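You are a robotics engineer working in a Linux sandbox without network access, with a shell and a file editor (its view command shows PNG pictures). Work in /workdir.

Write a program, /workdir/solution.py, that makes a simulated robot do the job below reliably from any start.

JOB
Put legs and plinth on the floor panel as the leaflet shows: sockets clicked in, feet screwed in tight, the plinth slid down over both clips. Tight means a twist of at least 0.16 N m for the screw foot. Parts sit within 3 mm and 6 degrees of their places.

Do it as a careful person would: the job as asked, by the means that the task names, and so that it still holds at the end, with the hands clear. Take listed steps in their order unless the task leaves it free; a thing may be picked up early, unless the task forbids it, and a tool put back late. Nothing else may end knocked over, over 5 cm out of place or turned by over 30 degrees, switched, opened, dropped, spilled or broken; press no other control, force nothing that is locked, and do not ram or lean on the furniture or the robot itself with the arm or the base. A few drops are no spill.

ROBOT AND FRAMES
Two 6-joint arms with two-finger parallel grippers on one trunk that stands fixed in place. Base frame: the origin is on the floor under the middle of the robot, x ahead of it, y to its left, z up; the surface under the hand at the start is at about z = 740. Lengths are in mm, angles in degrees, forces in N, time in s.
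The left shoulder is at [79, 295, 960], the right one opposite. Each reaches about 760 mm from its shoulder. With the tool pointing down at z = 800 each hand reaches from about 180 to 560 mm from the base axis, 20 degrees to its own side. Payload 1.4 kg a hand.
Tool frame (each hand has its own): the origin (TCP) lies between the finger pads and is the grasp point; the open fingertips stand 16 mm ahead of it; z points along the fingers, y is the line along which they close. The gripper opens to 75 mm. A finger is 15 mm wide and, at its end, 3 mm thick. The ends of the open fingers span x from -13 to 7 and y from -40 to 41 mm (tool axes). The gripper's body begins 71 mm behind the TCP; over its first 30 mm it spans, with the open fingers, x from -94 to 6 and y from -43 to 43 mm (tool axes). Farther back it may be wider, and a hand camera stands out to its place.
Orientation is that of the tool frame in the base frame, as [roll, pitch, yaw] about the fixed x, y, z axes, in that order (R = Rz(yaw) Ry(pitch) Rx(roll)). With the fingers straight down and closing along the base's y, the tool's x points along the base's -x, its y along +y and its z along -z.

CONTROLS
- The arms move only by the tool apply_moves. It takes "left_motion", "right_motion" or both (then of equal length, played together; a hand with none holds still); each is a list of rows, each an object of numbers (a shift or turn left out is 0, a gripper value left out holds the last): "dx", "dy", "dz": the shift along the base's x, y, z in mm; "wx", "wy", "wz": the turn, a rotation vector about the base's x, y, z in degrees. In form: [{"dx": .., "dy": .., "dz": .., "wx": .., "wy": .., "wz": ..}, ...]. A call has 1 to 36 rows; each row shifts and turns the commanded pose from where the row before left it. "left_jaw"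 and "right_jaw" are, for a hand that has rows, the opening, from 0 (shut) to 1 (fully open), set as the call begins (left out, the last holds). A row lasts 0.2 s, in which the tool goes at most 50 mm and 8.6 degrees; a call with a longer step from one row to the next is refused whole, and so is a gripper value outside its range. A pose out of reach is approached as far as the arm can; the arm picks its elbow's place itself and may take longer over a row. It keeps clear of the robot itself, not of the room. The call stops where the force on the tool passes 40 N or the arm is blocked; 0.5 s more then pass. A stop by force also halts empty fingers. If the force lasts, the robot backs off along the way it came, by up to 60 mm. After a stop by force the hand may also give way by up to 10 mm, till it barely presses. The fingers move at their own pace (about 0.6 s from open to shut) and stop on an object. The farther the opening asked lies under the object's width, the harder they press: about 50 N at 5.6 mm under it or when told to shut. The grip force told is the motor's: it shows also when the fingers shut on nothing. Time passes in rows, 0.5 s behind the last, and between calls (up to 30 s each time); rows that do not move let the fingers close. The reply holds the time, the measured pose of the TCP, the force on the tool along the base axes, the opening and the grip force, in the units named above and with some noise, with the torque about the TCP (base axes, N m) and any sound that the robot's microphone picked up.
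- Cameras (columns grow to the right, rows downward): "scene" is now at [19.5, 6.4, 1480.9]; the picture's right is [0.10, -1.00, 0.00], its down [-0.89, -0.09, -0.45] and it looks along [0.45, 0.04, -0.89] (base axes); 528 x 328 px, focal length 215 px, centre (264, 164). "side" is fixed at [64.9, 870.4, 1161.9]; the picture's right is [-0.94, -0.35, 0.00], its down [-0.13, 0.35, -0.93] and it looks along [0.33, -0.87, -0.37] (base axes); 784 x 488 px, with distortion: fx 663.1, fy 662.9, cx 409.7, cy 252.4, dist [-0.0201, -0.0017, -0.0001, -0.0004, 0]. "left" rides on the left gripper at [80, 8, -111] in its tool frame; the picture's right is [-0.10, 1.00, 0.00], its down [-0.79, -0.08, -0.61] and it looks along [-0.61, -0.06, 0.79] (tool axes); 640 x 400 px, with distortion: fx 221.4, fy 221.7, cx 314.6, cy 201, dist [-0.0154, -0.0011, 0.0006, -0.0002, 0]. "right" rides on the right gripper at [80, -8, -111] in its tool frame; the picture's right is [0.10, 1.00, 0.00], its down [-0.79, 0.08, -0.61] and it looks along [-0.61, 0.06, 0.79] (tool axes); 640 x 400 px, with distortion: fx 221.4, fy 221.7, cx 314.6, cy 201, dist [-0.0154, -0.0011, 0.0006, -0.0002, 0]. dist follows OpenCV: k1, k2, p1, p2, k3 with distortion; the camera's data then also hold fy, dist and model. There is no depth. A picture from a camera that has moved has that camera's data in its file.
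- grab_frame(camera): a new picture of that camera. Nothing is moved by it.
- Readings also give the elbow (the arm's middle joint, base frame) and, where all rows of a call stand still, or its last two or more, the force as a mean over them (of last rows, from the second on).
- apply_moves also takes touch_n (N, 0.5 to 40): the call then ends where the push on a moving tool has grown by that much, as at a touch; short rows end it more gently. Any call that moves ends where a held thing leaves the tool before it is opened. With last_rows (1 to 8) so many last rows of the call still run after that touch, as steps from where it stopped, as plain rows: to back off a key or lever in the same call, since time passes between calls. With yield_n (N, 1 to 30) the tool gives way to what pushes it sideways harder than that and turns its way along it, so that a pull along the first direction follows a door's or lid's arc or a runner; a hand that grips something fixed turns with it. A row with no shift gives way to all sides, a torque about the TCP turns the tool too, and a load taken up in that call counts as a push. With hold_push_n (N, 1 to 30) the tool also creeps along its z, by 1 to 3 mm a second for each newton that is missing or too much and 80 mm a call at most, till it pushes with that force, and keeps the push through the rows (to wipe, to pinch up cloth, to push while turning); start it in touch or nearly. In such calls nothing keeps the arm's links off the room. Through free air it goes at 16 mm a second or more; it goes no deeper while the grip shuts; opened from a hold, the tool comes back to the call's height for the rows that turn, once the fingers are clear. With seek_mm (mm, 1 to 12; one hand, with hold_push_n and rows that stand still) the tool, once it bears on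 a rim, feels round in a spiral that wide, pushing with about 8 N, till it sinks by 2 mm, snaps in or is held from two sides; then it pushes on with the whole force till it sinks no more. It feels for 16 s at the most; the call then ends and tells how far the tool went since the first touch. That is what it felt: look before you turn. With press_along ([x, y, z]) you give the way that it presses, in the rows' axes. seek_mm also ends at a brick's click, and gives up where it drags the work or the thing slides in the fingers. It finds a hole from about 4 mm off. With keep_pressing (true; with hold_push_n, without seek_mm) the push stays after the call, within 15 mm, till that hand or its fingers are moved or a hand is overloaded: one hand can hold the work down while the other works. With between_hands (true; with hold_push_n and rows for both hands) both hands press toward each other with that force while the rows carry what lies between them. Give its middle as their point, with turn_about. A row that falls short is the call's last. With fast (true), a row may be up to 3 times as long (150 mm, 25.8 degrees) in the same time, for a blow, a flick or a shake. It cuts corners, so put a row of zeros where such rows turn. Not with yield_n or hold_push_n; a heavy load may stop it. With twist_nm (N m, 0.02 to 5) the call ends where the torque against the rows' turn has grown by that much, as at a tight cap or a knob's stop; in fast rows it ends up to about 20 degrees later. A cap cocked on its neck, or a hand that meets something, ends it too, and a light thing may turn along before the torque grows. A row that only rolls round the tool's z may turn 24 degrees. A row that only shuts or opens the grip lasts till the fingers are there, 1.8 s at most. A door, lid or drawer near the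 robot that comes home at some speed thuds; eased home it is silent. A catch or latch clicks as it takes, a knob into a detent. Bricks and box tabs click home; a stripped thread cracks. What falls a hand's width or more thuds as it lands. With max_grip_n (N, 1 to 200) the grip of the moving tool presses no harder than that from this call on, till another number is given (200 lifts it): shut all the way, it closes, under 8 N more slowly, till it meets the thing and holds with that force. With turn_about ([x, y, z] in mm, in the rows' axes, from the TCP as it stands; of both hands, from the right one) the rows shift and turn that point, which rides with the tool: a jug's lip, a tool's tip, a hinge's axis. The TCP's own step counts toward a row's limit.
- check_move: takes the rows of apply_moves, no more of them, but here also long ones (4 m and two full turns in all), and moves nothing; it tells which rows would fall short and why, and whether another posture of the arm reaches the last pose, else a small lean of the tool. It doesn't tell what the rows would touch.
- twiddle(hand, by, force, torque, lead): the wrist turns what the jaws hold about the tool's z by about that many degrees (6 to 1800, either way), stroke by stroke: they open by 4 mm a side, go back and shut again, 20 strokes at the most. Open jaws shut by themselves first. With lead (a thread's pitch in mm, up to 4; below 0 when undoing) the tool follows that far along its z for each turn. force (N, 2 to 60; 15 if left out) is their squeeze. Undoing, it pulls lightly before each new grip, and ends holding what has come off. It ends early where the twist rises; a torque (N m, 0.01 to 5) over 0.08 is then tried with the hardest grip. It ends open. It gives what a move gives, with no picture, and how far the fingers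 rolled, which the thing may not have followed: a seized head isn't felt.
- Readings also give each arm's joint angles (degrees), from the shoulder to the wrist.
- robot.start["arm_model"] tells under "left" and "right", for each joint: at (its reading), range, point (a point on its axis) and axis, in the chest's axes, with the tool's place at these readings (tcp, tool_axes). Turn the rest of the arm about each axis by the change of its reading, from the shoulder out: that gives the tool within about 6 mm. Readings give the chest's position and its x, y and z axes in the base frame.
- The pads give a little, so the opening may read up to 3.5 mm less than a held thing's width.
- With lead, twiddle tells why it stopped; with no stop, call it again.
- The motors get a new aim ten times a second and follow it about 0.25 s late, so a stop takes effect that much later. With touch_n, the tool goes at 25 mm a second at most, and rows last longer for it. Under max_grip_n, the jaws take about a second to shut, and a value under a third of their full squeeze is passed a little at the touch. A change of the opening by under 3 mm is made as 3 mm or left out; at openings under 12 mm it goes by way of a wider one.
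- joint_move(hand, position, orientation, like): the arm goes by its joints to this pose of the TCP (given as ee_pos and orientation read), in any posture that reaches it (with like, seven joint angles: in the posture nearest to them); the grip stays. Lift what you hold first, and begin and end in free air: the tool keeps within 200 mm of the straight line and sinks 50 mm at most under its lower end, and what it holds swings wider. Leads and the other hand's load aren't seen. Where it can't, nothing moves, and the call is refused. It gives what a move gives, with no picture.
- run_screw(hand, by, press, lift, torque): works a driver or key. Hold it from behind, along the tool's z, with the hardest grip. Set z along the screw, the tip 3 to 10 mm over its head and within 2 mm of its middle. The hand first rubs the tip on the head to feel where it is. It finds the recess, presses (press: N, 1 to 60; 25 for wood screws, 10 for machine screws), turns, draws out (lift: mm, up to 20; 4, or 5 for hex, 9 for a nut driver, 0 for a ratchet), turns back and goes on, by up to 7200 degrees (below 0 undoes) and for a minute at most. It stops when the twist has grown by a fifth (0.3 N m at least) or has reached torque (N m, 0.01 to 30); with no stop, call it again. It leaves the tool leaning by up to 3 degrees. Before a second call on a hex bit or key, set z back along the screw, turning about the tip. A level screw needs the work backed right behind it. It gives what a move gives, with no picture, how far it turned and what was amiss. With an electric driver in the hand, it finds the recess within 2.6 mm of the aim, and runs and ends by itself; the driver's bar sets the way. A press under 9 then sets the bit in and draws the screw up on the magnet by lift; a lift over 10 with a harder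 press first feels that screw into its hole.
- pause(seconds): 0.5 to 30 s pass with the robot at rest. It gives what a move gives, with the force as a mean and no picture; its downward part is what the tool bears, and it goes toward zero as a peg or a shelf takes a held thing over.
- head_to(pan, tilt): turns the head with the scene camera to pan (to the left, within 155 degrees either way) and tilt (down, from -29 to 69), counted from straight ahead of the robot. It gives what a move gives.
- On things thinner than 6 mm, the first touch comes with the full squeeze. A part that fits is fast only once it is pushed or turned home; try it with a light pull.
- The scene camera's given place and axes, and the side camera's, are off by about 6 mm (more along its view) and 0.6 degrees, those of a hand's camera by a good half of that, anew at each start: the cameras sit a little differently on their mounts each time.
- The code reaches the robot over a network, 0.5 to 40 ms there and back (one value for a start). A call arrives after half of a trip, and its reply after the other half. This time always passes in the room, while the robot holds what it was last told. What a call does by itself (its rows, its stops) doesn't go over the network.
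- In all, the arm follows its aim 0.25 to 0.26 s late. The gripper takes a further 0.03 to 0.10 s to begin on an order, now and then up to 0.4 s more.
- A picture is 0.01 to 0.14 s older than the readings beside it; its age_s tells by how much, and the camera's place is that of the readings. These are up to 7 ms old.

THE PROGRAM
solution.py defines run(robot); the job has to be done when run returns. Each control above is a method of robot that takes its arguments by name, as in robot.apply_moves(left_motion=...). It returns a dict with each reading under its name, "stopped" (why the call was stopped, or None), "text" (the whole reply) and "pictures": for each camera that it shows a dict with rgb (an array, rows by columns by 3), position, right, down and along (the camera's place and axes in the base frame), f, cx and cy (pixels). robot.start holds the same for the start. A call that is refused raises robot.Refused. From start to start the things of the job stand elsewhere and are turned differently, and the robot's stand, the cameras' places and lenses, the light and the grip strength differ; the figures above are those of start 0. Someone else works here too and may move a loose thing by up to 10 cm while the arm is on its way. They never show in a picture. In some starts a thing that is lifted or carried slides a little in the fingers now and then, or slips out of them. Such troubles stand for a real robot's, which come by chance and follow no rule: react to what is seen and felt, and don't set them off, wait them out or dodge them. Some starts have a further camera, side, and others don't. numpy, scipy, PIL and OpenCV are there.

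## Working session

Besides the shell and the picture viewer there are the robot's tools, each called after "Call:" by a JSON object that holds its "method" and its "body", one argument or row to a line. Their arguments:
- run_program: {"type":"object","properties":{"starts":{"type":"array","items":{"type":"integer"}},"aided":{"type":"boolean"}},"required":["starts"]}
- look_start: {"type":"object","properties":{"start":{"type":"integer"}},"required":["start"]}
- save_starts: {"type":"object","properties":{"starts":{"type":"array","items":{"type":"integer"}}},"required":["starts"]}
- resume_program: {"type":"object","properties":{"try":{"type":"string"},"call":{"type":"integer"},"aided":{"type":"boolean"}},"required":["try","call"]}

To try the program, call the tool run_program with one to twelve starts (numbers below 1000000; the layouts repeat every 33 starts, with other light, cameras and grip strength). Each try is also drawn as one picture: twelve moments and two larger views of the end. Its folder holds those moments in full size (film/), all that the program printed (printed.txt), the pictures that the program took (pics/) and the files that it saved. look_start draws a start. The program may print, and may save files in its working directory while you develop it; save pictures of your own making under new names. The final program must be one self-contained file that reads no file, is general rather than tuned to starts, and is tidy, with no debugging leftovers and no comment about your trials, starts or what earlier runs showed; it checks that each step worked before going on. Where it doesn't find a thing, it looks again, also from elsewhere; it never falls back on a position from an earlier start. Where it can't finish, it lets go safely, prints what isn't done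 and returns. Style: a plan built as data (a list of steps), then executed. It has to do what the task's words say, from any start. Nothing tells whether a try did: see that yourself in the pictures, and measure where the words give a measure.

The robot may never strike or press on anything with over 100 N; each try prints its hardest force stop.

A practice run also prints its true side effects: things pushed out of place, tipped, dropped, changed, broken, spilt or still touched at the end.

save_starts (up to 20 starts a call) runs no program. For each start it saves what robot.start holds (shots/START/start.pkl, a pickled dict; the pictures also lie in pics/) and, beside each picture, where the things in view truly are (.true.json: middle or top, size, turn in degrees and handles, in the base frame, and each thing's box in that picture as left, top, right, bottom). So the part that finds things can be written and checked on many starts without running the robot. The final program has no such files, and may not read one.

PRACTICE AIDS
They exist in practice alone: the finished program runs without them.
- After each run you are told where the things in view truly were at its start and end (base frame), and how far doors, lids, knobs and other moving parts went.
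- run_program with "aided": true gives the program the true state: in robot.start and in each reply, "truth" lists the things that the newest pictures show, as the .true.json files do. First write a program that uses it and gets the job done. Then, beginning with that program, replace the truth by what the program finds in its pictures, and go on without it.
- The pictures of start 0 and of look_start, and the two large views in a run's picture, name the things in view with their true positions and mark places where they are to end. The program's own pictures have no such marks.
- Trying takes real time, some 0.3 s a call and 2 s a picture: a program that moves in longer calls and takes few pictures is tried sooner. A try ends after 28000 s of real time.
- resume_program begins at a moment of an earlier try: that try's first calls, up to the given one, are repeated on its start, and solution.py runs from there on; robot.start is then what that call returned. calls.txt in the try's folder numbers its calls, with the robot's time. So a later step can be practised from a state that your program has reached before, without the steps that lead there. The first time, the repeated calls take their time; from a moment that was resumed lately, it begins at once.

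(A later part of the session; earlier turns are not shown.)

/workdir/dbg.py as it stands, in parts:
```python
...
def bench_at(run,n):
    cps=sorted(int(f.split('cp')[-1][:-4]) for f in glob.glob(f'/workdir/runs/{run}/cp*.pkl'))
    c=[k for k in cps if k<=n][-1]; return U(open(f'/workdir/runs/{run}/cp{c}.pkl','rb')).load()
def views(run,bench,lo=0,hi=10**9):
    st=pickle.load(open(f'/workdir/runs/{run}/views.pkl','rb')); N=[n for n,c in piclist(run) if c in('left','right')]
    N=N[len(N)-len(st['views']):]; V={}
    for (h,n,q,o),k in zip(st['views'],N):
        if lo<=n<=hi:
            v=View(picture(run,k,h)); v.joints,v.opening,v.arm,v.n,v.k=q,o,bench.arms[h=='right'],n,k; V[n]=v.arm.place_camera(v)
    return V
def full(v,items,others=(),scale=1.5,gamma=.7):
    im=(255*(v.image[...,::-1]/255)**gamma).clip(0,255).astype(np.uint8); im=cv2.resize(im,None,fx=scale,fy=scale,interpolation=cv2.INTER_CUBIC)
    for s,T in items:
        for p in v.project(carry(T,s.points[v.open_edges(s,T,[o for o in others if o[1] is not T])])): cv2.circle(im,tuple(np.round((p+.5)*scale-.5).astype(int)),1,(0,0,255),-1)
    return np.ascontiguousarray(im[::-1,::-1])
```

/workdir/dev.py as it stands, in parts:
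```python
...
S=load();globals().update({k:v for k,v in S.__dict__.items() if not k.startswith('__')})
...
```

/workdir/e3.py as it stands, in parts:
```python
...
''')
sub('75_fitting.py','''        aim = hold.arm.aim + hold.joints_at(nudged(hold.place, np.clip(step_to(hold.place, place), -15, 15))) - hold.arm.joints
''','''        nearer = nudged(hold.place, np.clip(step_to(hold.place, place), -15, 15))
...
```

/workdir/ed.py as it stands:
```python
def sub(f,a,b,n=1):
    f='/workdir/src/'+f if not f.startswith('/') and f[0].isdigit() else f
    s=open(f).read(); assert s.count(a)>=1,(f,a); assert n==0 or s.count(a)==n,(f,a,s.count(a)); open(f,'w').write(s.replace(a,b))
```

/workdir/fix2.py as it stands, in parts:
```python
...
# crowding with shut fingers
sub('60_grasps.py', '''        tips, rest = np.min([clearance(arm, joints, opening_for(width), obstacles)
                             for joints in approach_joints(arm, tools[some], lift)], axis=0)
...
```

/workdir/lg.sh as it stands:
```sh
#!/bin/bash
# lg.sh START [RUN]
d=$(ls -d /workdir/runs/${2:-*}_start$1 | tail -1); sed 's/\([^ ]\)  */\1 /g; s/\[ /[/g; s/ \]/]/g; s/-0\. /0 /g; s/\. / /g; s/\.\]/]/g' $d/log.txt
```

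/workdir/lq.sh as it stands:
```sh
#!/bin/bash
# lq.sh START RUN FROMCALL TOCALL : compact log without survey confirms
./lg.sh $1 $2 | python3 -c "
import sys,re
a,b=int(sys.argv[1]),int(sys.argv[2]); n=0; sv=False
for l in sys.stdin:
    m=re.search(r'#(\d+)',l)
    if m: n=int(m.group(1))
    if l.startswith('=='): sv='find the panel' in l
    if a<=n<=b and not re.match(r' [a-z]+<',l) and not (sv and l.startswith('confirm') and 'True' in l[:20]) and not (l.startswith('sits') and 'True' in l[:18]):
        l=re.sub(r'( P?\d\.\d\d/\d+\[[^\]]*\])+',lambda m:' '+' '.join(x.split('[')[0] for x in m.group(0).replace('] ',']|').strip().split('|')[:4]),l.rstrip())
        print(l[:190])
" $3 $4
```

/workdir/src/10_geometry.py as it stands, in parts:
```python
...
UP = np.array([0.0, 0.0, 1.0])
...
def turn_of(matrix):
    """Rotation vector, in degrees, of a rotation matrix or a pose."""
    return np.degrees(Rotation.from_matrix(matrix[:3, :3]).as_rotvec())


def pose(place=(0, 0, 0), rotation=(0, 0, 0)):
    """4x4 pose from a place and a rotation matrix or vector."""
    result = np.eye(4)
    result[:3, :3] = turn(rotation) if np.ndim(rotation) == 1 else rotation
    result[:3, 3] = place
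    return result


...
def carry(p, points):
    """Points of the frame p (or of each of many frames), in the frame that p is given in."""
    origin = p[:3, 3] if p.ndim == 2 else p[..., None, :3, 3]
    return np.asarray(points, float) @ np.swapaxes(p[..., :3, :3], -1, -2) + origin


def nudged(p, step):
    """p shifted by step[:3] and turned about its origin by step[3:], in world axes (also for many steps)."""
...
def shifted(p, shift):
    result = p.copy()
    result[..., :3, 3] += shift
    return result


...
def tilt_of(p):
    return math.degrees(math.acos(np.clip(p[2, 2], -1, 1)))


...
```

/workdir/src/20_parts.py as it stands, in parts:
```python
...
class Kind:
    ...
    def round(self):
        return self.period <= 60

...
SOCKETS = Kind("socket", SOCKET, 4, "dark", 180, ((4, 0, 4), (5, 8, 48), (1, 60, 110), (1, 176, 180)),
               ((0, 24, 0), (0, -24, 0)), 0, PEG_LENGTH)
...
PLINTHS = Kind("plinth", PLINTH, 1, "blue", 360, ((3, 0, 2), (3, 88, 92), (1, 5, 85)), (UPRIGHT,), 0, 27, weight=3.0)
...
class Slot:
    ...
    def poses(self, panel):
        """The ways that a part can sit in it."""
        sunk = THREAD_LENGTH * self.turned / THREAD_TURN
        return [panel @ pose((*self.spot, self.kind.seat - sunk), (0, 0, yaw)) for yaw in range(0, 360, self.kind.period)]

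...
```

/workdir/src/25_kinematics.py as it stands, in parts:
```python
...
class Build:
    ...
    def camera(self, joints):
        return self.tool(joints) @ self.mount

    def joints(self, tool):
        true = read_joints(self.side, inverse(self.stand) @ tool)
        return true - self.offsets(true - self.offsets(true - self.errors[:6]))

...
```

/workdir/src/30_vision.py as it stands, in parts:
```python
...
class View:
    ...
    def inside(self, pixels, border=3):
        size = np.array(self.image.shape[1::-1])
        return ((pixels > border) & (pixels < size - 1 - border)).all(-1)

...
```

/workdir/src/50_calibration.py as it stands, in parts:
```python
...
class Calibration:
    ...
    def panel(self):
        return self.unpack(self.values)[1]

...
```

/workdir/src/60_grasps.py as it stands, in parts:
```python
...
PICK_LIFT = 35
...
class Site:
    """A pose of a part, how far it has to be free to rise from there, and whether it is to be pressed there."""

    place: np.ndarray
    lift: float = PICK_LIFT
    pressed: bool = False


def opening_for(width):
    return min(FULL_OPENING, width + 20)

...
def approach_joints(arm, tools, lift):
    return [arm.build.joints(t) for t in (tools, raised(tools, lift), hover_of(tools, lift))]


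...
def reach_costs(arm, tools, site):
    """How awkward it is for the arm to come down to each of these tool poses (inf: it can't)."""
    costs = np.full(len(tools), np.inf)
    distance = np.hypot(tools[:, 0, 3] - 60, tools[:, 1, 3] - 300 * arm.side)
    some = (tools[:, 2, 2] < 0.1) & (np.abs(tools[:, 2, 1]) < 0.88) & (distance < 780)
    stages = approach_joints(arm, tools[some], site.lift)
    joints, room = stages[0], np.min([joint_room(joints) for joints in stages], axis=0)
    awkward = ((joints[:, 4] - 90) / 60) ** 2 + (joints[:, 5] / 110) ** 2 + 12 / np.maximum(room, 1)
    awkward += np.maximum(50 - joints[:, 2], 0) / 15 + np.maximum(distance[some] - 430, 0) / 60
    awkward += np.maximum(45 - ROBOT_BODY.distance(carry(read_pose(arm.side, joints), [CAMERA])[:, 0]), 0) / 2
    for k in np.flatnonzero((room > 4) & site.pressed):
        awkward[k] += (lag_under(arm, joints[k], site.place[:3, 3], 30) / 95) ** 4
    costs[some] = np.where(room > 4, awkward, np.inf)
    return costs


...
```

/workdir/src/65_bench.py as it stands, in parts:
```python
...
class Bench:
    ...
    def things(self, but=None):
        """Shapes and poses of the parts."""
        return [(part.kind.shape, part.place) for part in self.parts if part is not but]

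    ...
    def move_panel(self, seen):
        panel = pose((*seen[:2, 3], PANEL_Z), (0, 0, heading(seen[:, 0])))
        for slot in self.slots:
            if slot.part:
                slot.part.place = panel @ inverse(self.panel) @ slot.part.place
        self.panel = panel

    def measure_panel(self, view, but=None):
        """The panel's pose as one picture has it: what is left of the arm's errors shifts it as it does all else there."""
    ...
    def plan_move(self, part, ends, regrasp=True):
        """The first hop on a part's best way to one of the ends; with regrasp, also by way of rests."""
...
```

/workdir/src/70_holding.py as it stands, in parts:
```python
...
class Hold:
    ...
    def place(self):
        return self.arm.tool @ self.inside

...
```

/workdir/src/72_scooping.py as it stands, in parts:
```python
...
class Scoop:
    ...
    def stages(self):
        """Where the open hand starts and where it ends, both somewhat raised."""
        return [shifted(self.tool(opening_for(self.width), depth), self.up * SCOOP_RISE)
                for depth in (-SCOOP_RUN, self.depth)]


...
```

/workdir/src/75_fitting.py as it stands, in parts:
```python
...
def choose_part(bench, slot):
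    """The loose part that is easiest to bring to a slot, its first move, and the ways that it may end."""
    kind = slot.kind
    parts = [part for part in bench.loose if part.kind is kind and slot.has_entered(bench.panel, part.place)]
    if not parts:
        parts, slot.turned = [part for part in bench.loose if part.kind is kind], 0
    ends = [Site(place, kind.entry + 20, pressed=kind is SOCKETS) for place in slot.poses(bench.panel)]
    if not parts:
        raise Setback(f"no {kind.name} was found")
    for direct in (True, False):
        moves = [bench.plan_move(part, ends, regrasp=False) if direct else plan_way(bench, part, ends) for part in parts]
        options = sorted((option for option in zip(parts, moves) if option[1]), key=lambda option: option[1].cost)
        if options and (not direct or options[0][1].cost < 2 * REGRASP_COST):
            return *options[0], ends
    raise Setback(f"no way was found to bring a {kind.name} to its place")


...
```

```bash
cd /workdir; ./lq.sh 39 057 0 2000 | sed -n '/== put in clip 1/,$p' | cut -c1-175 | head -120
```

```text
== put in clip 1 #505 t=1039.0 real=1664
put_in( clip 1 ) #505
 plan_move #505 None
 plan_move #505 None
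 plan_move #505 Move(23.2 right w42 at goal [2 -10 18] <[341.3 -5.3 758] y58 t0> rest)
 plan_move #505 Move(35.2 right w42 at goal [49 -24 120] <[342.5 -1.4 758] y88 t0> rest)
 plan_scoop #505 Scoop(27.6 right swing -35 edge [-11 -18 0] [0 0 150])
 choose_part #505 clip<[563.1 -249.2 747.7] y-1 t1> Move(23.2 right w42 at goal [2 -10 18] <[341.3 -5.3 758] y58 t0> rest) (6s)
 confirm #508 True clip<[563.9 -250.4 747.5] y-2 t0> 0.76/165 0.76/165 0.67/144 0.64/156 TRUE d[-3 -5 -2] y179 t0
 take #514 o40.0 e[-0.8 -1.5 1.4 -0.2 0.1 0] tool [-4 -10 -42] (11s)
 lift_off #516 0.24/184 0.70/181 0.73/127 0.76/121 TRUE d[-3 -7 -1] y179 t0
 plan_move #516 Move(18.8 right w42 at goal [1 -9 17] <[341.3 -5.3 758] y58 t0> rest)
 set_down( <[341.3 -5.3 758] y58 t0> ) #516
  confirm #526 True clip<[339 -7.3 758.3] y58 t1> 0.75/166 0.76/166 0.64/150 0.64/151 TRUE d[-5 -1 0] y-121 t0
 plan_move #526 Move(11.0 left w42 at goal [12 4 -142] <[503.8 97 784] y-92 t0> last)
 confirm #529 True clip<[339.9 -8.3 758.1] y58 t0> 0.75/153 0.76/152 0.62/151 0.62/150 TRUE d[-4 -2 0] y-121 t0
 take #534 o40.3 e[-0.6 0.3 -2.5 0.2 0.2 -0] tool [0 10 8] (8s)
 lift_off #536 0.31/171 0.63/181 0.66/131 0.61/141 TRUE d[-4 -2 -1] y-121 t0
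 plan_move #536 Move(7.7 left w42 at goal [14 5 -142] <[503.8 97 784] y-92 t0> last)
 sight #538 0.57/181 0.59/131 0.54/141 P0.76/469 e[-2.7 -1 89.4 1 -0.9 -0.1] F[-0.2 -0.4 0.3]
 sight #540 0.51/180 0.42/162 0.38/121 P0.75/475 e[-3.6 -1.7 79.7 0.5 -0.8 0.1] F[-0.2 -1.2 0.6]
 stir #544 6 e[2.1 -3.5 0.6 -0.5 0.2 0] F[2.2 -2.6 5.3] (11s)
 stir #545 8 e[1.3 -1.1 -3.6 -0.5 0.2 0] F[2.5 -1 1.7] (12s)
 stir #546 8 e[-0.7 0 -10.4 -0.6 0.5 -0.3] F[2.7 -0.8 0.8] (12s)
 sight #547 0.47/104 0.42/86 0.39/81 P0.73/554 e[-1.6 1 54.1 -0.2 0.1 -0.8] F[2.7 -0.8 0.8]
 stir #550 5 e[-0.5 -2.6 -10.8 -0.8 0.4 -0.7] F[0.1 0 0] (14s)
 stir #551 5 e[0.6 -2.9 -9.9 -1.2 0.4 -0.7] F[0.4 0.9 0] (15s)
 stir #552 5 e[1.8 -3.6 0.1 -1.3 -0.4 -0.7] F[-0.9 0 3] (13s)
 work_down #552 True e[1.8 -3.6 -0.9 -1.3 -0.4 -0.7] F[-0.9 0 3] (57s)
 sight #553 0.37/67 0.38/47 0.45/34 P0.63/589 e[-1.7 -1.7 -0.3 -0.7 -1 -2.2] F[-0.9 0 3]
 sight #555 0.37/66 0.33/49 0.45/34 P0.64/591 e[-2 -1.4 0.4 -0.6 0 0] F[1 1.4 3.2]
 sits #561 True clip 1 0.54/104 0.54/104 0.54/61 0.63/50 TRUE d[-3 -2 0] y88 t0
== put in clip 2 #561 t=1162.1 real=1896
put_in( clip 2 ) #561
 plan_move #561 Move(20.6 right w42 at goal [-21 -43 -49] <[493.4 -111.8 784] y-92 t0> last)
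 plan_move #561 Move(20.6 right w42 at goal [-21 -43 -49] <[493.4 -111.8 784] y-92 t0> last)
 choose_part #561 clip<[710 -239.4 739.2] y-42 t7> Move(20.6 right w42 at goal [-21 -43 -49] <[493.4 -111.8 784] y-92 t0> last)
 confirm #564 True clip<[715.6 -239.3 740.4] y-46 t0> 0.74/149 0.75/149 0.68/139 0.68/140 TRUE d[-1 -4 0] y134 t0
 plan_move #564 Move(21.7 right w42 at goal [-8 -39 -21] <[493.4 -111.8 784] y-92 t0> last)
 confirm #566 True clip<[716.9 -240.4 740] y-46 t1> 0.74/146 0.74/146 0.58/151 0.57/161 TRUE d[1 -5 0] y134 t0
 take #572 o40.3 e[0.9 -0.1 1.2 0 -0.1 -0] tool [9 -41 23] (6s)
 lift_off #574 0.14/143 0.73/121 0.72/116 0.70/112 TRUE d[2 -3 2] y135 t0
 plan_move #574 Move(7.9 right w42 at goal [-8 -41 -23] <[493.4 -111.8 784] y-92 t0> last)
SETBACK the floor panel isn't where it was
== find the panel and the parts #576 t=1192.3 real=1930
free_hands( ) #576
 plan_move #579 Move(2.7 right w42 at goal [2 -41 6] <[400.7 -6.9 758] y-62 t0> last)
 set_down( <[400.7 -6.9 758] y-62 t0> ) #579
  confirm #589 True clip<[400.6 -5.9 758.2] y-63 t1> 0.80/139 0.80/139 0.60/146 0.60/148 TRUE d[-2 -2 0] y118 t0
survey #628 panel <[417.4 -4.4 758] y-93 t0> missing []
      foot<[491.3 -236.8 748.3] y68 t1>
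      foot<[404.6 -235.9 747.8] y56 t1>
      foot<[403.7 -323.5 748.8] y21 t2>
      foot<[490 -324.3 749.5] y69 t2>
      plinth<[495.6 -414.1 748.5] y180 t0>
      clip<[399.6 -6.9 758.2] y-63 t0> (86s)
== put in clip 2 #628 t=1285.7 real=2045
put_in( clip 2 ) #628
 plan_move #628 Move(13.9 right w42 at goal [-7 -35 -22] <[492.6 -112.9 784] y-93 t0> last)
 plan_move #628 Move(13.9 right w42 at goal [-7 -35 -22] <[492.6 -112.9 784] y-93 t0> last)
 choose_part #628 clip<[399.6 -6.9 758.2] y-63 t0> Move(13.9 right w42 at goal [-7 -35 -22] <[492.6 -112.9 784] y-93 t0> last)
 confirm #631 True clip<[400.3 -5.9 758.1] y-63 t0> 0.79/145 0.80/144 0.62/157 0.61/155 TRUE d[-3 -2 0] y118 t0
 take #635 o40.3 e[1.1 -0.8 0.8 0 -0.5 0.2] tool [3 -36 7] (9s)
 lift_off #637 0.13/158 0.68/132 0.68/113 0.63/131 TRUE d[-1 -4 1] y118 t0
 plan_move #637 Move(7.9 right w42 at goal [-7 -35 -21] <[492.6 -112.9 784] y-93 t0> last)
 sight #639 0.66/131 0.67/113 0.66/110 P0.65/334 e[1.5 2.7 88.4 -0.1 -0.3 1.4] F[-0.4 -0.1 -0.3]
 sight #641 0.28/154 0.19/155 0.21/156 P0.67/321 e[-1 1.4 82.1 0 -0.8 -0.9] F[0.5 -0.3 0.6]
 sight #645 0.32/84 0.25/86 0.16/80 P0.69/293 e[-3.4 -2 59.2 -0.5 0.7 0.2] F[1 -1.3 0.3]
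 work_down #649 True e[3.8 0.3 -0.2 0.3 -0.4 0] F[1.1 -0.5 2.5] (33s)
 sight #650 0.73/36 0.70/10 0.75/7 P0.59/252 e[-0.4 -0.6 0.2 0.3 0 -0] F[1.1 -0.5 2.5]
 sits #656 True clip 2 0.67/90 0.69/89 0.75/38 0.76/38 TRUE d[-4 -4 1] y88 t0
== put in the plinth #656 t=1358.7 real=2157
hang_plinth( the plinth ) #656
 plan_move #656 Move(8.5 right w16 at goal [27 -28 84] <[537.5 -10.7 758] y-93 t0> last)
 choose_part #656 plinth<[495.6 -414.1 748.5] y180 t0> Move(8.5 right w16 at goal [27 -28 84] <[537.5 -10.7 758] y-93 t0> last)
 confirm #658 True plinth<[497.3 -414.6 748] y179 t1> 0.91/84 0.91/84 TRUE d[-6 -5 -1] y0 t0
 take #663 o15.8 e[0.3 -0.5 0.3 0.1 -0.2 0.1] tool [0 -36 -1] (6s)
 lift_off #665 0.89/79 TRUE d[-6 -5 2] y0 t1
 plan_move #665 Move(4.3 right w16 at goal [27 -29 84] <[537.5 -10.7 758] y-93 t0> last)
 sight #671 0.60/164 0.52/176 0.50/174 P0.63/731 e[11.7 -9.2 40.3 0 -0.4 -0] F[1.3 1.3 -3]
 sight #675 0.56/159 0.60/151 0.45/158 P0.60/681 e[10 -3.7 10.6 0.2 2.6 -0.1] F[0.6 -0.5 -2.3] (6s)
 stir #683 5 e[-10.5 5.9 8.5 0.4 1.6 0.4] F[-2.1 -1.9 0.6] (17s)
 stir #684 8 e[-14.4 3.6 9.4 0.2 2.7 0.3] F[4.3 1.7 4.1] (17s)
 stir #685 8 e[-12.4 6.7 8.8 0.6 2.3 0.4] F[2.2 0.5 2] (18s)
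 stir #686 8 e[-12.1 7.1 7.5 0.7 2.3 0.7] F[2.3 0.9 6] (18s)
 stir #687 5 e[-12.1 8 7.2 0.8 2.2 0.6] F[2.5 -0.2 6.6] (17s)
 work_down #687 False e[-12.1 8 6.2 0.8 2.2 0.6] F[2.5 -0.2 6.6] (117s)
 stir #688 5 e[-0.6 2.2 -1 -0.2 0.5 0.2] F[2 1 -3] (8s)
 sight #691 0.59/172 0.58/166 0.48/160 P0.62/723 e[14.8 4.2 33.5 -1.3 -2.2 -0.3] F[-4.2 -1.9 -4.4]
 sight #695 0.61/150 0.60/150 0.39/166 P0.64/687 e[6.8 -5.6 -2.1 0 1.7 -0.2] F[-16.8 -6.5 -3.1] (8s)
 stir #702 5 e[-15.2 5.2 13.7 0.5 1.9 0.1] F[3.1 0.4 4.2] (15s)
 stir #703 8 e[-12.5 6.1 13.8 0.7 1.8 -0] F[4.9 1.6 5.2] (16s)
 stir #704 8 e[0.1 7.1 -7.2 0.3 0 0.2] F[0.3 -0.1 -0.2] (17s)
 stir #705 8 e[2.5 11.5 9 1.4 -0.9 0.1] F[2.9 1.2 3.4] (15s)
 stir #706 8 e[4.8 13.9 -6.3 0.6 -1.5 1.1] F[4.9 3.9 2.5] (14s)
 work_down #706 True e[4.8 13.9 -7.3 0.6 -1.5 1.1] F[4.9 3.9 2.5] (99s)
 sight #709 0.63/173 0.28/140 0.26/136 P0.63/682 e[0.9 6.8 3.1 -1.9 8.1 -2.2] F[-1.1 -0.7 -3.1]
 sight #712 0.63/165 0.62/162 0.53/149 P0.63/681 e[0.7 5.4 2.4 -1.6 8.5 -2.3] F[1.7 0.5 -2]
 sight #715 0.61/148 0.60/148 0.49/157 P0.64/682 e[1.5 0.7 -0.8 -0.4 9.2 -2.8] F[0.4 0.7 -1.9] (9s)
 sight #718 0.63/143 0.54/150 0.48/149 P0.63/682 e[2.5 0 -1.3 -0.4 9.4 -2.8] F[1.3 0.2 -2.9]
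 stir #720 5 e[-1.1 1.6 -0.9 -0.2 0 0.1] F[0.1 -0.1 -3.8] (22s)
 sight #723 0.51/176 0.51/176 0.51/176 P0.61/721 e[9.9 -0.9 55.2 -0.6 0.2 1.6] F[-1.4 -0.4 -4.1]
 sight #727 0.54/146 0.55/146 0.38/139 P0.62/721 e[14 0.1 26.4 -0.1 -0.3 -0.1] F[-0.2 0.7 -2.9]
 stir #734 5 e[-11.3 3.8 11 1.4 2.3 -0.1] F[2.8 0.7 1.9] (17s)
 stir #735 5 e[-11.4 3.7 12 1.3 2.2 -0.1] F[1.5 0.8 3.4] (17s)
 stir #736 8 e[-11.8 5.6 11.8 1.4 2 -0.1] F[3.5 1.3 4.1] (21s)
 stir #737 8 e[-11.1 10 12.1 1.6 1.9 -0.1] F[4.5 2.6 5.1] (25s)
 stir #738 8 e[-9.2 16.7 11.7 2 1 0.6] F[1.7 1.2 5] (25s)
 stir #739 5 e[-9.4 18.4 11.3 2.6 1.1 0.8] F[-0.2 0.1 7.1] (26s)
 work_down #739 False e[-9.4 18.4 10.3 2.6 1.1 0.8] F[-0.2 0.1 7.1] (162s)
 stir #740 5 e[0.7 2 5.7 0.3 -0.4 -0.1] F[1.3 0.5 -2.6] (12s)
SETBACK the plinth didn't slide down over the clips
== find the panel and the parts #741 t=1531.5 real=2832
free_hands( ) #741
 plan_move #745 Move(1.7 right w16 at goal [22 -36 89] <[403.9 -4.9 758] y-92 t0> last)
 set_down( <[403.9 -4.9 758] y-92 t0> ) #745
  confirm #756 False plinth<[404.8 -5.6 759.6] y-93 t0> 0.14/39 0.30/103 0.31/104 TRUE d[21 -4 33] y87 t75
SETBACK the plinth didn't stay where it was set down
== find the panel and the parts #756 t=1554.2 real=2891
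free_hands( ) #756
```

```bash
cd /workdir && cat > z7.py <<'EOF'
from dbg import *
run='057_start39'
b=bench_at(run,656); V=views(run,b,656,760); print(list(V))
part=[p for p in b.loose if p.kind is S.PLINTHS][0]; oth=b.things(part)
ims=[]
for k,e in ((670,[11.7,-9.2,40.3,0,-0.4,0]),(674,[10,-3.7,10.6,0.2,2.6,-0.1]),(694,[6.8,-5.6,-2.1,0,1.7,-0.2]),(726,[14,0.1,26.4,-0.1,-0.3,-0.1])):
    v=V[k]; seat=b.plinth_slot.poses(b.measure_panel(v,part))[0]; T=S.nudged(seat,np.array(e)); print(v.camera[:3,3].round(),v.camera[:3,2].round(2))
    ims.append(full(v,[(S.PLINTH,T)],oth,scale=1.25))
cv2.imwrite('/tmp/a.png',np.concatenate([np.concatenate(ims[:2],1),np.concatenate(ims[2:],1)]))
EOF
python3 z7.py
```

```text
[656, 658, 665, 668, 670, 674, 690, 694, 708, 711, 714, 717, 722, 726, 747, 756, 759]
[165. 106. 954.] [ 0.77 -0.57 -0.28]
[165. 106. 954.] [ 0.77 -0.57 -0.28]
[165. 106. 953.] [ 0.77 -0.57 -0.28]
[165. 106. 953.] [ 0.77 -0.57 -0.28]
```

View /tmp/a.png

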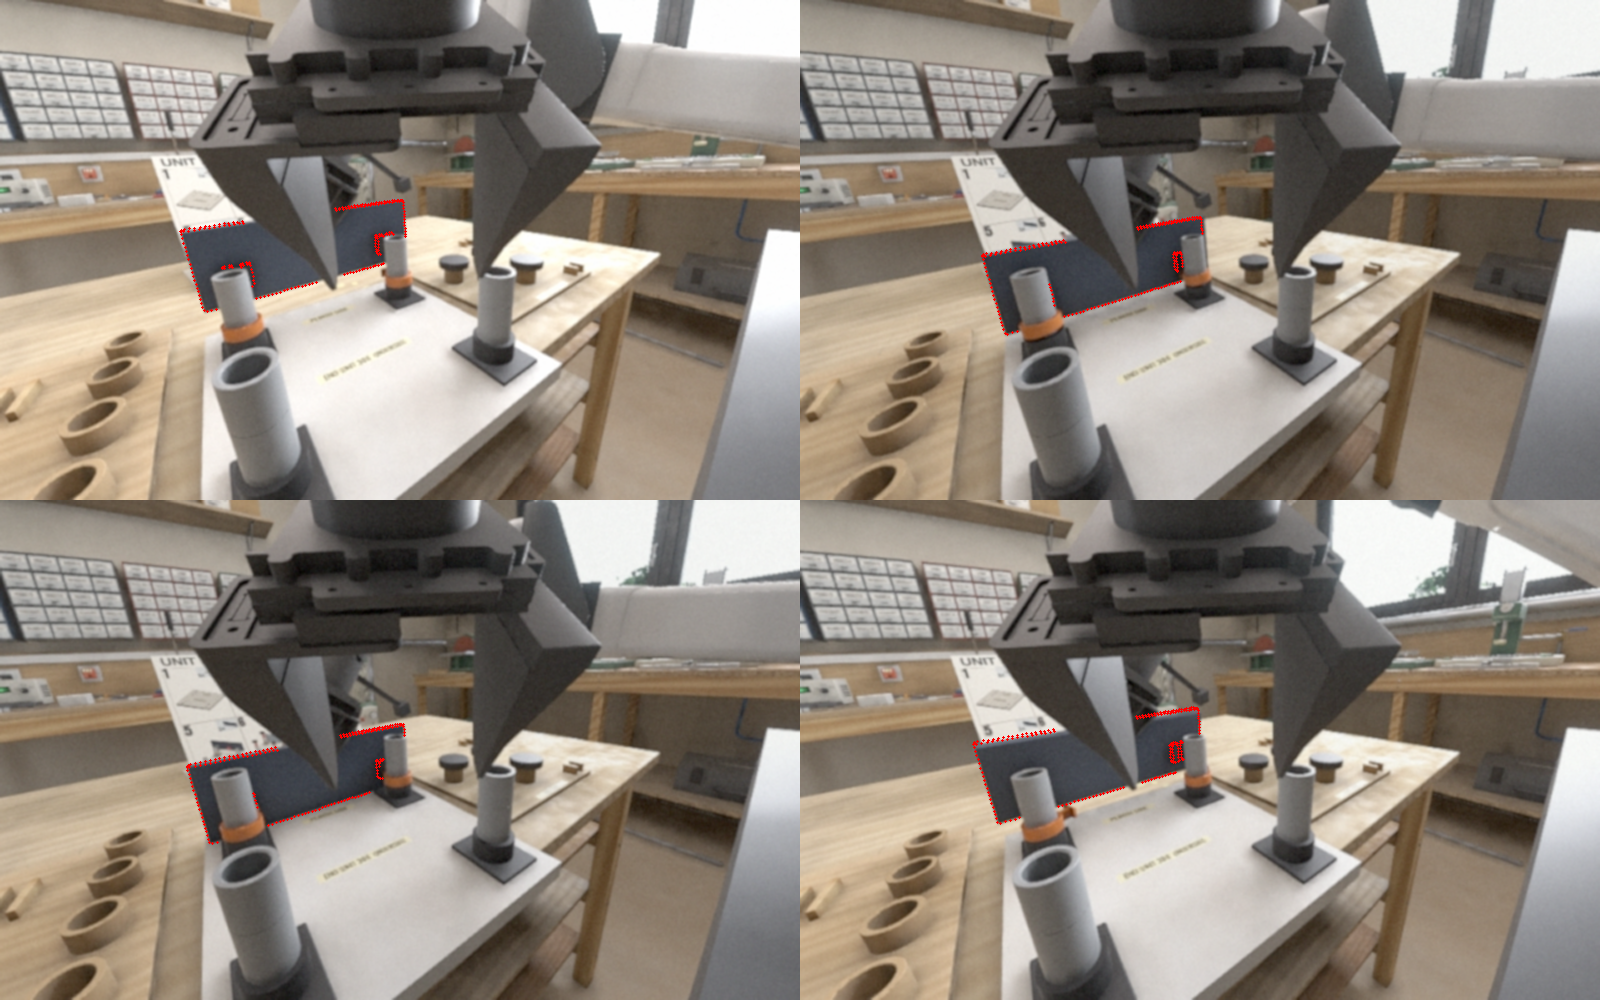

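```bash
cd /workdir && awk '$1>=664 && $1<=700' runs/057_start39/trace.txt | cut -c1-150; grep -n "!!" runs/057_start39/log.txt | tail -5 | cut -c1-250; cat > z11.py <<'EOF'
from dbg import *
run='057_start39'
b=bench_at(run,656); arm=b.arms[1]; print(arm.build.errors.round(1))
part=[p for p in b.loose if p.kind is S.PLINTHS][0]
slot=b.plinth_slot; ends=[S.Site(p,47) for p in slot.poses(b.panel)]
m=b.plan_move(part,ends,regrasp=False); seat=m.goal; out=seat[:3,1]
for h,g in ((50,14),(27,14),(27,4),(0,0)):
    print(h,g,arm.build.joints(S.shifted(seat,S.UP*h+out*g)@m.grasp).round(1))
EOF
python3 z11.py
```

```text
664 1372.8 r 8  [483.6, -423.8, 863.4] F [0.8, 0.8, -4.2] T [0.0, 0.05, -0.02] o 15.8  
666 1377.4 r 19  [563.7, -22.9, 886.6] F [-3.7, -0.6, -4.2] T [-0.03, -0.04, 0.0] o 15.8  
667 1382.4 l 20 {'left_jaw': 1.0} [271.5, 28.0, 911.8] F [0.9, 0.1, 0.1] T [0.03, 0.02, -0.05] o 75.0  
669 1383.1 r 1  [562.9, -23.0, 886.3] F [1.7, 0.7, -2.5] T [-0.06, 0.0, 0.02] o 15.8  
671 1384.9 r 1  [562.9, -23.1, 886.3] F [1.3, 1.3, -3.0] T [-0.09, -0.01, -0.02] o 15.8  
672 1388.7 r 8  [556.7, -18.5, 858.5] F [-25.1, -10.8, -4.0] T [0.06, 0.02, -0.06] o 15.8  
673 1389.5 r 1  [554.2, -18.2, 846.2] F [-17.9, -7.3, -3.1] T [0.04, 0.09, 0.0] o 15.8  
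675 1390.2 r 1  [569.2, -12.5, 859.7] F [0.6, -0.5, -2.3] T [-0.05, 0.04, 0.05] o 15.8  
676 1393.8 r 8  [569.3, -6.0, 871.2] F [4.0, 0.5, -3.2] T [-0.01, 0.04, 0.01] o 15.8  
677 1394.6 r 1  [557.0, -10.9, 872.7] F [4.5, 3.3, -2.6] T [-0.09, -0.01, 0.0] o 15.8  
678 1395.3 r 1  [562.9, -6.8, 885.3] F [-5.1, -1.3, -3.8] T [-0.04, 0.01, 0.0] o 15.8  
679 1397.7 r 9  [544.8, -3.8, 877.8] F [0.8, 0.7, -3.5] T [-0.05, -0.06, -0.05] o 15.8  
680 1399.8 r 8  [544.5, -5.6, 860.6] F [0.5, 0.1, -2.6] T [0.01, -0.09, -0.01] o 15.8  
681 1401.9 r 8  [545.8, -4.4, 858.4] F [1.8, 0.3, 0.7] T [-0.24, 0.06, 0.02] o 15.8  
682 1404.0 r 8  [545.8, -4.4, 858.4] F [1.9, -0.1, 1.4] T [-0.14, 0.08, -0.01] o 15.8  
683 1407.7 r 16  [546.3, -2.3, 857.4] F [-2.1, -1.9, 0.6] T [-0.17, 0.0, -0.04] o 15.8  
684 1411.5 r 16  [544.1, -4.4, 857.7] F [4.3, 1.7, 4.1] T [-0.26, 0.01, -0.02] o 15.8  
685 1415.2 r 16  [545.3, -1.9, 857.4] F [2.2, 0.5, 2.0] T [-0.08, 0.03, -0.05] o 15.8  
686 1418.9 r 16  [545.7, -1.5, 856.0] F [2.3, 0.9, 6.0] T [-0.17, 0.02, -0.07] o 15.8  
687 1422.6 r 16  [545.5, -0.8, 855.8] F [2.5, -0.2, 6.6] T [-0.08, 0.05, -0.04] o 15.8  
688 1426.3 r 16  [555.9, -5.5, 876.4] F [2.0, 1.0, -3.0] T [-0.06, -0.01, 0.04] o 15.8  
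689 1428.4 r 8  [570.4, -5.8, 889.7] F [-2.5, -0.4, -4.2] T [-0.04, -0.05, 0.01] o 15.8  
691 1429.2 r 1  [567.2, -7.2, 884.3] F [-4.2, -1.9, -4.4] T [-0.04, -0.06, -0.01] o 15.8  
692 1432.4 r 6  [572.3, -13.2, 864.0] F [-3.9, -1.4, -3.5] T [-0.07, -0.04, 0.03] o 15.8  
693 1433.2 r 1  [565.7, -18.9, 847.0] F [-23.7, -8.3, -4.0] T [-0.13, -0.16, -0.15] o 15.8  
695 1433.9 r 1  [563.5, -17.8, 844.8] F [-16.8, -6.5, -3.1] T [-0.24, -0.13, -0.02] o 15.8  
696 1437.8 r 10  [561.9, -10.2, 861.8] F [1.0, 0.1, -2.5] T [-0.03, -0.03, -0.01] o 15.8  
697 1438.5 r 1  [555.8, -13.1, 865.2] F [-5.0, -2.0, -3.9] T [-0.02, -0.01, 0.02] o 15.8  
698 1439.2 r 1  [558.0, -13.2, 874.1] F [-4.8, -1.2, -4.4] T [0.01, -0.02, 0.0] o 15.8  
699 1441.0 r 6  [540.5, -11.6, 880.4] F [3.6, 0.6, -0.3] T [-0.28, -0.02, 0.06] o 15.8  
700 1443.3 r 9  [540.1, -12.3, 878.0] F [-1.7, -1.6, 0.5] T [-0.08, -0.01, -0.06] o 15.8  
36:   !! #89 None snap
92:   !! #184 None snap
194:   !! #330 None snap
218:   !! #383 None snap
[-0.2  0.  -0.   2.5  1.   0.6 -0.1 -0.3  1.4  0.3 -0.2  0.  -0.  -0.6  6.1 -1.   1.5 -0.  -0.  -0.2  0.1]
50 14 [ 23.3  71.   15.6  73.   57.5 -59.7]
27 14 [ 23.3  65.7  31.6  62.3  57.5 -59.7]
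27 4 [ 23.8  60.6  41.4  57.3  57.7 -59.2]
0 0 [ 24.   59.6  49.6  50.1  57.7 -58.9]
```

```bash
cd /workdir && awk '$1>=739 && $1<=757' runs/057_start39/trace.txt | cut -c1-150; cat > z7.py <<'EOF'
from dbg import *
run='057_start39'
b=bench_at(run,741); V=views(run,b,740,800); print(list(V))
h=b.hold; print(h.inside.round(2), S.turn_of(h.inside).round(1)); print('plinth y in tool',h.inside[:3,1].round(3))
b2=bench_at(run,810); part=[p for p in b2.loose if p.kind is S.PLINTHS][0]; print(part.place.round(2),S.tilt_of(part.place))
ks=list(V)
ims=[full(V[k],[],scale=1.25) for k in (747,756)]+[full(V[k],[(S.PLINTH,part.place)],b2.things(part),scale=1.25) for k in ks[2:4]]
cv2.imwrite('/tmp/a.png',np.concatenate([np.concatenate(ims[:2],1),np.concatenate(ims[2:],1)]))
EOF
python3 z7.py; ./lq.sh 39 057 756 1100 | grep -v "^ *foot\|confirm" | cut -c1-150 | head -30
```

```text
739 1525.9 r 16  [529.8, 0.8, 850.8] F [-0.2, 0.1, 7.1] T [-0.28, 0.11, -0.2] o 15.8  
740 1529.6 r 16  [539.4, -16.9, 874.0] F [1.3, 0.5, -2.6] T [-0.07, -0.03, 0.02] o 15.8  
741 1531.5 r 7  [551.7, -18.2, 898.8] F [-1.6, -0.1, -3.1] T [-0.05, 0.0, -0.03] o 15.8  
742 1532.2 r 1  [544.6, -25.0, 881.2] F [0.3, 0.0, -3.1] T [-0.04, 0.0, -0.01] o 15.8  
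743 1533.2 r 1  [536.7, -30.1, 865.2] F [-3.4, -1.6, -2.3] T [0.01, -0.02, 0.03] o 15.8  
744 1537.7 l 20 {'left_jaw': 1.0} [271.8, 436.3, 957.8] F [0.5, -0.4, 0.0] T [0.05, -0.01, 0.04] o 75.0  
745 1539.6 r 7  [535.0, -50.2, 903.4] F [1.9, 0.9, -3.1] T [-0.09, -0.01, -0.03] o 15.8  
746 1543.0 r 14  [406.0, -13.1, 877.8] F [0.5, 0.1, -3.6] T [-0.09, 0.04, -0.01] o 15.8  
748 1545.4 r 8  [406.1, -11.7, 850.0] F [-0.1, -0.1, -3.5] T [-0.06, 0.03, 0.01] o 15.8  
749 1546.1 r 1  [406.5, -11.8, 846.9] F [-1.3, -0.6, -3.0] T [-0.07, 0.02, 0.02] o 15.8  
750 1547.8 r 6  [407.0, -11.2, 841.7] F [0.0, 0.0, 1.5] T [-0.22, 0.04, -0.02] o 15.8  
751 1548.5 r 1  [406.9, -11.6, 841.5] F [-2.3, -0.4, -1.5] T [0.23, -0.05, -0.04] o 15.8  
752 1549.2 r 1  [407.0, -11.7, 841.6] F [0.5, -0.3, -1.3] T [0.27, -0.02, -0.03] o 15.8  
753 1550.1 r 1 {'right_jaw': 0.48} [407.4, -12.4, 841.3] F [0.9, -0.4, 0.0] T [-0.02, -0.01, -0.03] o 35.6  
754 1552.0 r 7  [405.1, -20.6, 851.6] F [-0.1, 0.9, -0.3] T [0.0, 0.0, 0.03] o 35.6  
755 1554.2 r 8  [402.5, -39.0, 910.1] F [0.8, 0.2, 0.0] T [-0.02, 0.01, 0.02] o 35.6  
757 1560.5 r 23 {'right_jaw': 1.0} [280.9, -434.6, 959.7] F [1.3, 0.5, -0.3] T [-0.04, 0.01, 0.07] o 74.7  
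[747, 756, 759, 761, 763, 766, 768, 770, 772, 774, 776, 778, 780, 782, 785, 787, 789, 791, 793, 795, 797]
[[ 0.8   0.12 -0.59 29.43]
 [ 0.04 -0.99 -0.15 10.88]
 [-0.6   0.1  -0.79 71.54]
 [ 0.    0.    0.    1.  ]] [163.2   7.4 -54.7]
plinth y in tool [ 0.12 -0.99  0.1 ]
[[ -0.05   0.26  -0.96 430.02]
 [ -1.    -0.01   0.05  -7.48]
 [  0.     0.97   0.26 761.28]
 [  0.     0.     0.     1.  ]] 74.98566628176428
SETBACK the plinth didn't stay where it was set down
== find the panel and the parts #756 t=1554.2 real=2891
free_hands( ) #756
sits #795 False clip 2 0.40/242 0.63/289 0.46/359 0.46/357 TRUE d[-2 1 0] y40 t0
sits #795 False clip 1 0.55/276 0.57/248 0.61/329 0.47/342 TRUE d[2 2 0] y25 t0
survey #795 panel <[416.9 -4.8 758] y-92 t0> missing []
      plinth<[430 -7.5 761.3] y-93 t75>
      clip<[492.4 -113.2 783.6] y-141 t2>
      clip<[501.3 96 782.7] y-157 t3> (118s)
== put in clip 1 #795 t=1636.1 real=3009
put_in( clip 1 ) #795
 plan_move #795 Move(20.0 left w42 at goal [-16 -53 -30] <[501.4 96.6 784] y-92 t0> last)
 plan_move #795 Move(20.0 left w42 at goal [-16 -53 -30] <[501.4 96.6 784] y-92 t0> last)
 choose_part #795 clip<[501.3 96 782.7] y-157 t3> Move(20.0 left w42 at goal [-16 -53 -30] <[501.4 96.6 784] y-92 t0> last)
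 take #801 o40.9 e[0.4 0.3 -1.4 0.2 0 0] tool [-45 -40 -88] (8s)
 work_down #802 True e[2.1 -1.2 0.1 -0.4 -0.8 -0.6] F[2.4 -0.8 1.1] (22s)
 sight #803 0.18/16 0.09/12 P0.54/317 P0.54/317 e[1.1 -1.9 -0.2 -0.5 -0.8 -0.5] F[2.4 -0.8 1.1]
 sits #809 True clip 1 0.53/88 0.54/89 0.53/42 0.66/32 TRUE d[-5 -4 -0] y90 t0
== put in clip 2 #809 t=1695.3 real=3087
put_in( clip 2 ) #809
 plan_move #809 Move(17.5 right w42 at goal [-6 2 137] <[491.1 -113.3 784] y-93 t0> last)
 plan_move #809 Move(17.5 right w42 at goal [-6 2 137] <[491.1 -113.3 784] y-93 t0> last)
 choose_part #809 clip<[492.4 -113.2 783.6] y-141 t2> Move(17.5 right w42 at goal [-6 2 137] <[491.1 -113.3 784] y-93 t0> last)
 take #817 o40.3 e[0 -0.7 0 -0.4 -0.3 -0.1] tool [-3 7 89] (7s)
 work_down #818 True e[-1 -0.5 -0.2 -0.1 0.5 0.1] F[1.9 0.8 1.3] (19s)
 sight #819 0.53/78 0.44/50 0.33/45 P0.64/519 e[-0.7 1.1 0.9 -0.3 0.9 0.3] F[1.9 0.8 1.3]
 sits #825 True clip 2 0.67/107 0.64/87 0.82/60 0.83/59 TRUE d[-4 -4 1] y88 t0
== put in the plinth #825 t=1729.4 real=3142
hang_plinth( the plinth ) #825
 plan_move #825 None
```

View /tmp/a.png

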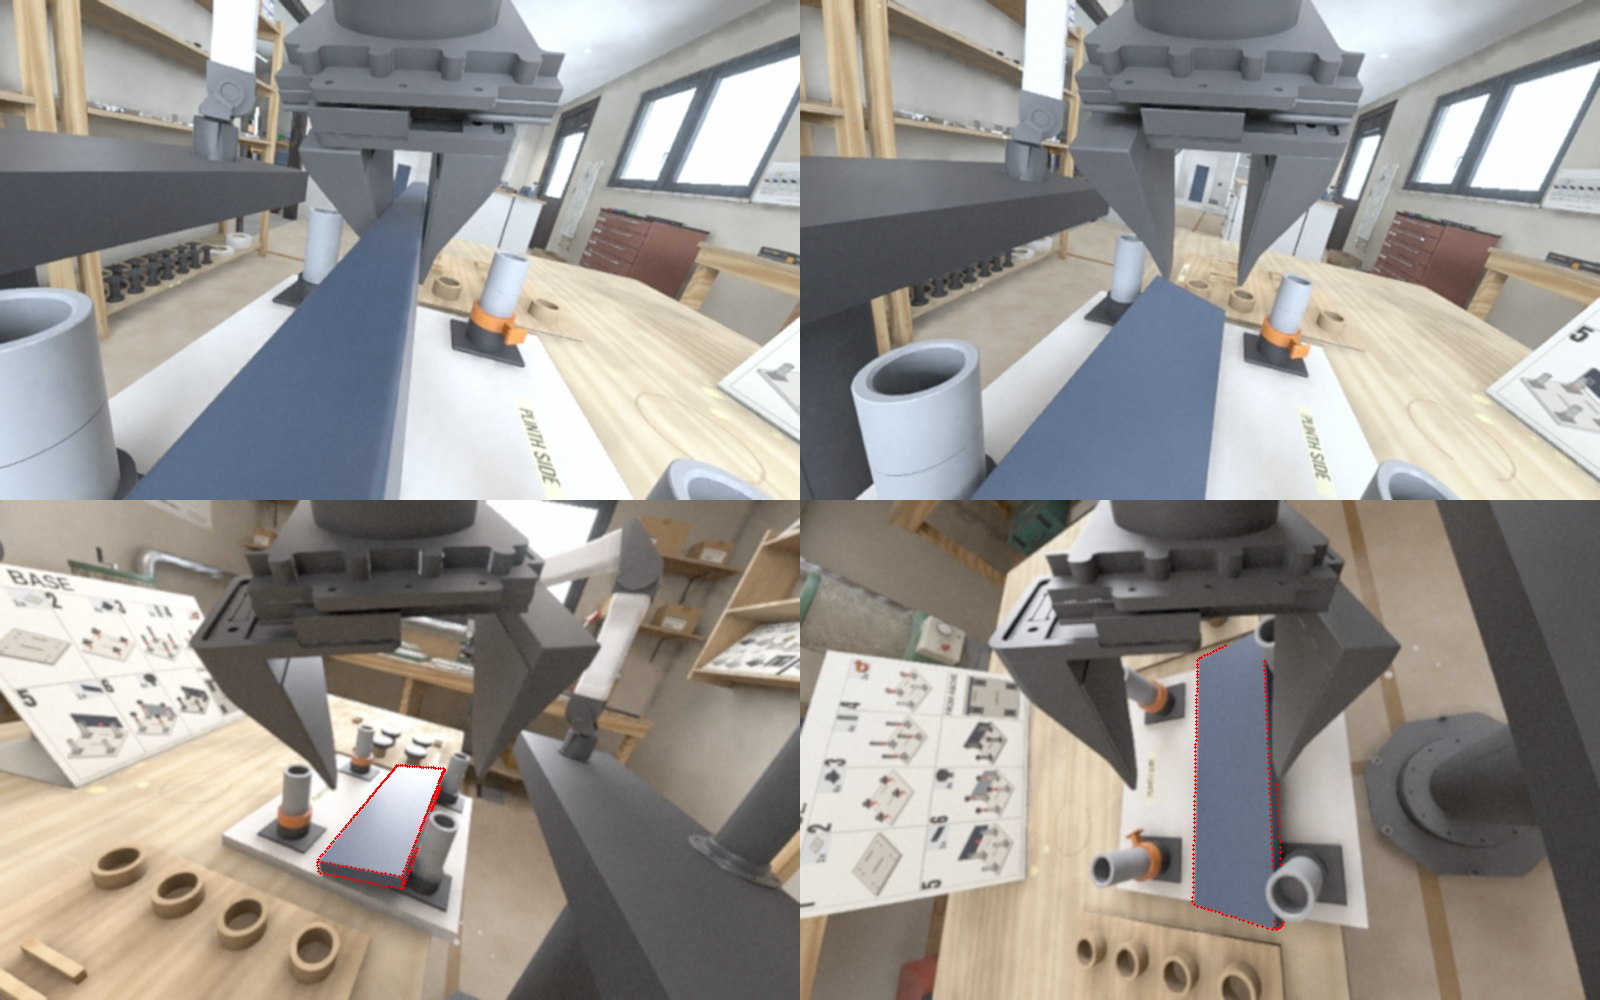

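```bash
cd /workdir && cat > e4.py <<'EOF'
from ed import sub
# reach
sub('60_grasps.py','''    """A pose of a part, how far it has to be free to rise from there, and whether it is to be pressed there."""

    place: np.ndarray
    lift: float = PICK_LIFT
    pressed: bool = False
''','''    """A pose of a part, how far it has to be free to rise from there, and whether it is to be pressed there.

    aside: a further shift, from the risen pose, that has to be within reach."""

    place: np.ndarray
    lift: float = PICK_LIFT
    pressed: bool = False
    aside: tuple = (0, 0, 0)
''')
sub('60_grasps.py','''    stages = approach_joints(arm, tools[some], site.lift)
    joints, room''','''    stages = approach_joints(arm, tools[some], site.lift)
    if np.any(site.aside):
        stages.append(arm.build.joints(shifted(tools[some], UP * site.lift + site.aside)))
    joints, room''')
sub('75_fitting.py','''    ends = [Site(place, kind.entry + 20, pressed=kind is SOCKETS) for place in slot.poses(bench.panel)]
''','''    aside = carry(bench.panel, (0, 22, 10)) - bench.panel[:3, 3] if kind is PLINTHS else (0, 0, 0)
    ends = [Site(place, kind.entry + 20, kind is SOCKETS, aside) for place in slot.poses(bench.panel)]
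''')
EOF
python3 e4.py; cat > z11.py <<'EOF'
from dbg import *
run='057_start39'
b=bench_at(run,656)
part=[p for p in b.loose if p.kind is S.PLINTHS][0]; slot=b.plinth_slot; P0=b.panel.copy()
for x in (370,390,405,420,440):
  for y in (-20,45):
    b.move_panel(S.pose((x,y,758),P0[:3,:3]))
    try: _,m,ends=S.choose_part(b,slot)
    except S.Setback: print(x,y,'none'); continue
    seat=slot.poses(b.panel)[0]; out=seat[:3,1]
    print(x,y,m.arm.name,round(m.cost,1),m.last,S.turn_of(m.goal@m.grasp@S.DOWN).round(),m.grasp[:3,3].round(),[int(m.arm.build.joints(S.shifted(seat,S.UP*h+out*g)@m.grasp)[2]) for h,g in ((60,20),(50,14),(27,14),(0,0))])
EOF
python3 z11.py
```

```text
370 -20 right 6.3 True [ 19. -20.  86.] [ 0.  8. 80.] [36, 44, 49, 61]
370 45 right 8.0 True [ 27. -28.  84.] [20.  8. 80.] [42, 49, 53, 64]
390 -20 right 7.8 True [ 27. -28.  84.] [20.  8. 80.] [46, 53, 57, 67]
390 45 right 10.3 True [ 30. -32.  83.] [20.  8. 80.] [38, 45, 50, 61]
405 -20 right 8.3 True [ 27. -28.  84.] [20.  8. 80.] [34, 42, 48, 60]
405 45 right 11.5 True [ 34. -36.  82.] [20.  8. 80.] [37, 44, 49, 60]
420 -20 right 11.0 True [ 30. -32.  83.] [20.  8. 80.] [28, 39, 45, 58]
420 45 right 12.8 True [ 34. -36.  82.] [40.  8. 80.] [28, 39, 44, 57]
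440 -20 right 17.8 True [ 34. -36.  82.] [60.  8. 80.] [26, 38, 43, 57]
440 45 right 25.6 True [ 38. -40.  81.] [60.  8. 80.] [24, 36, 42, 55]
```

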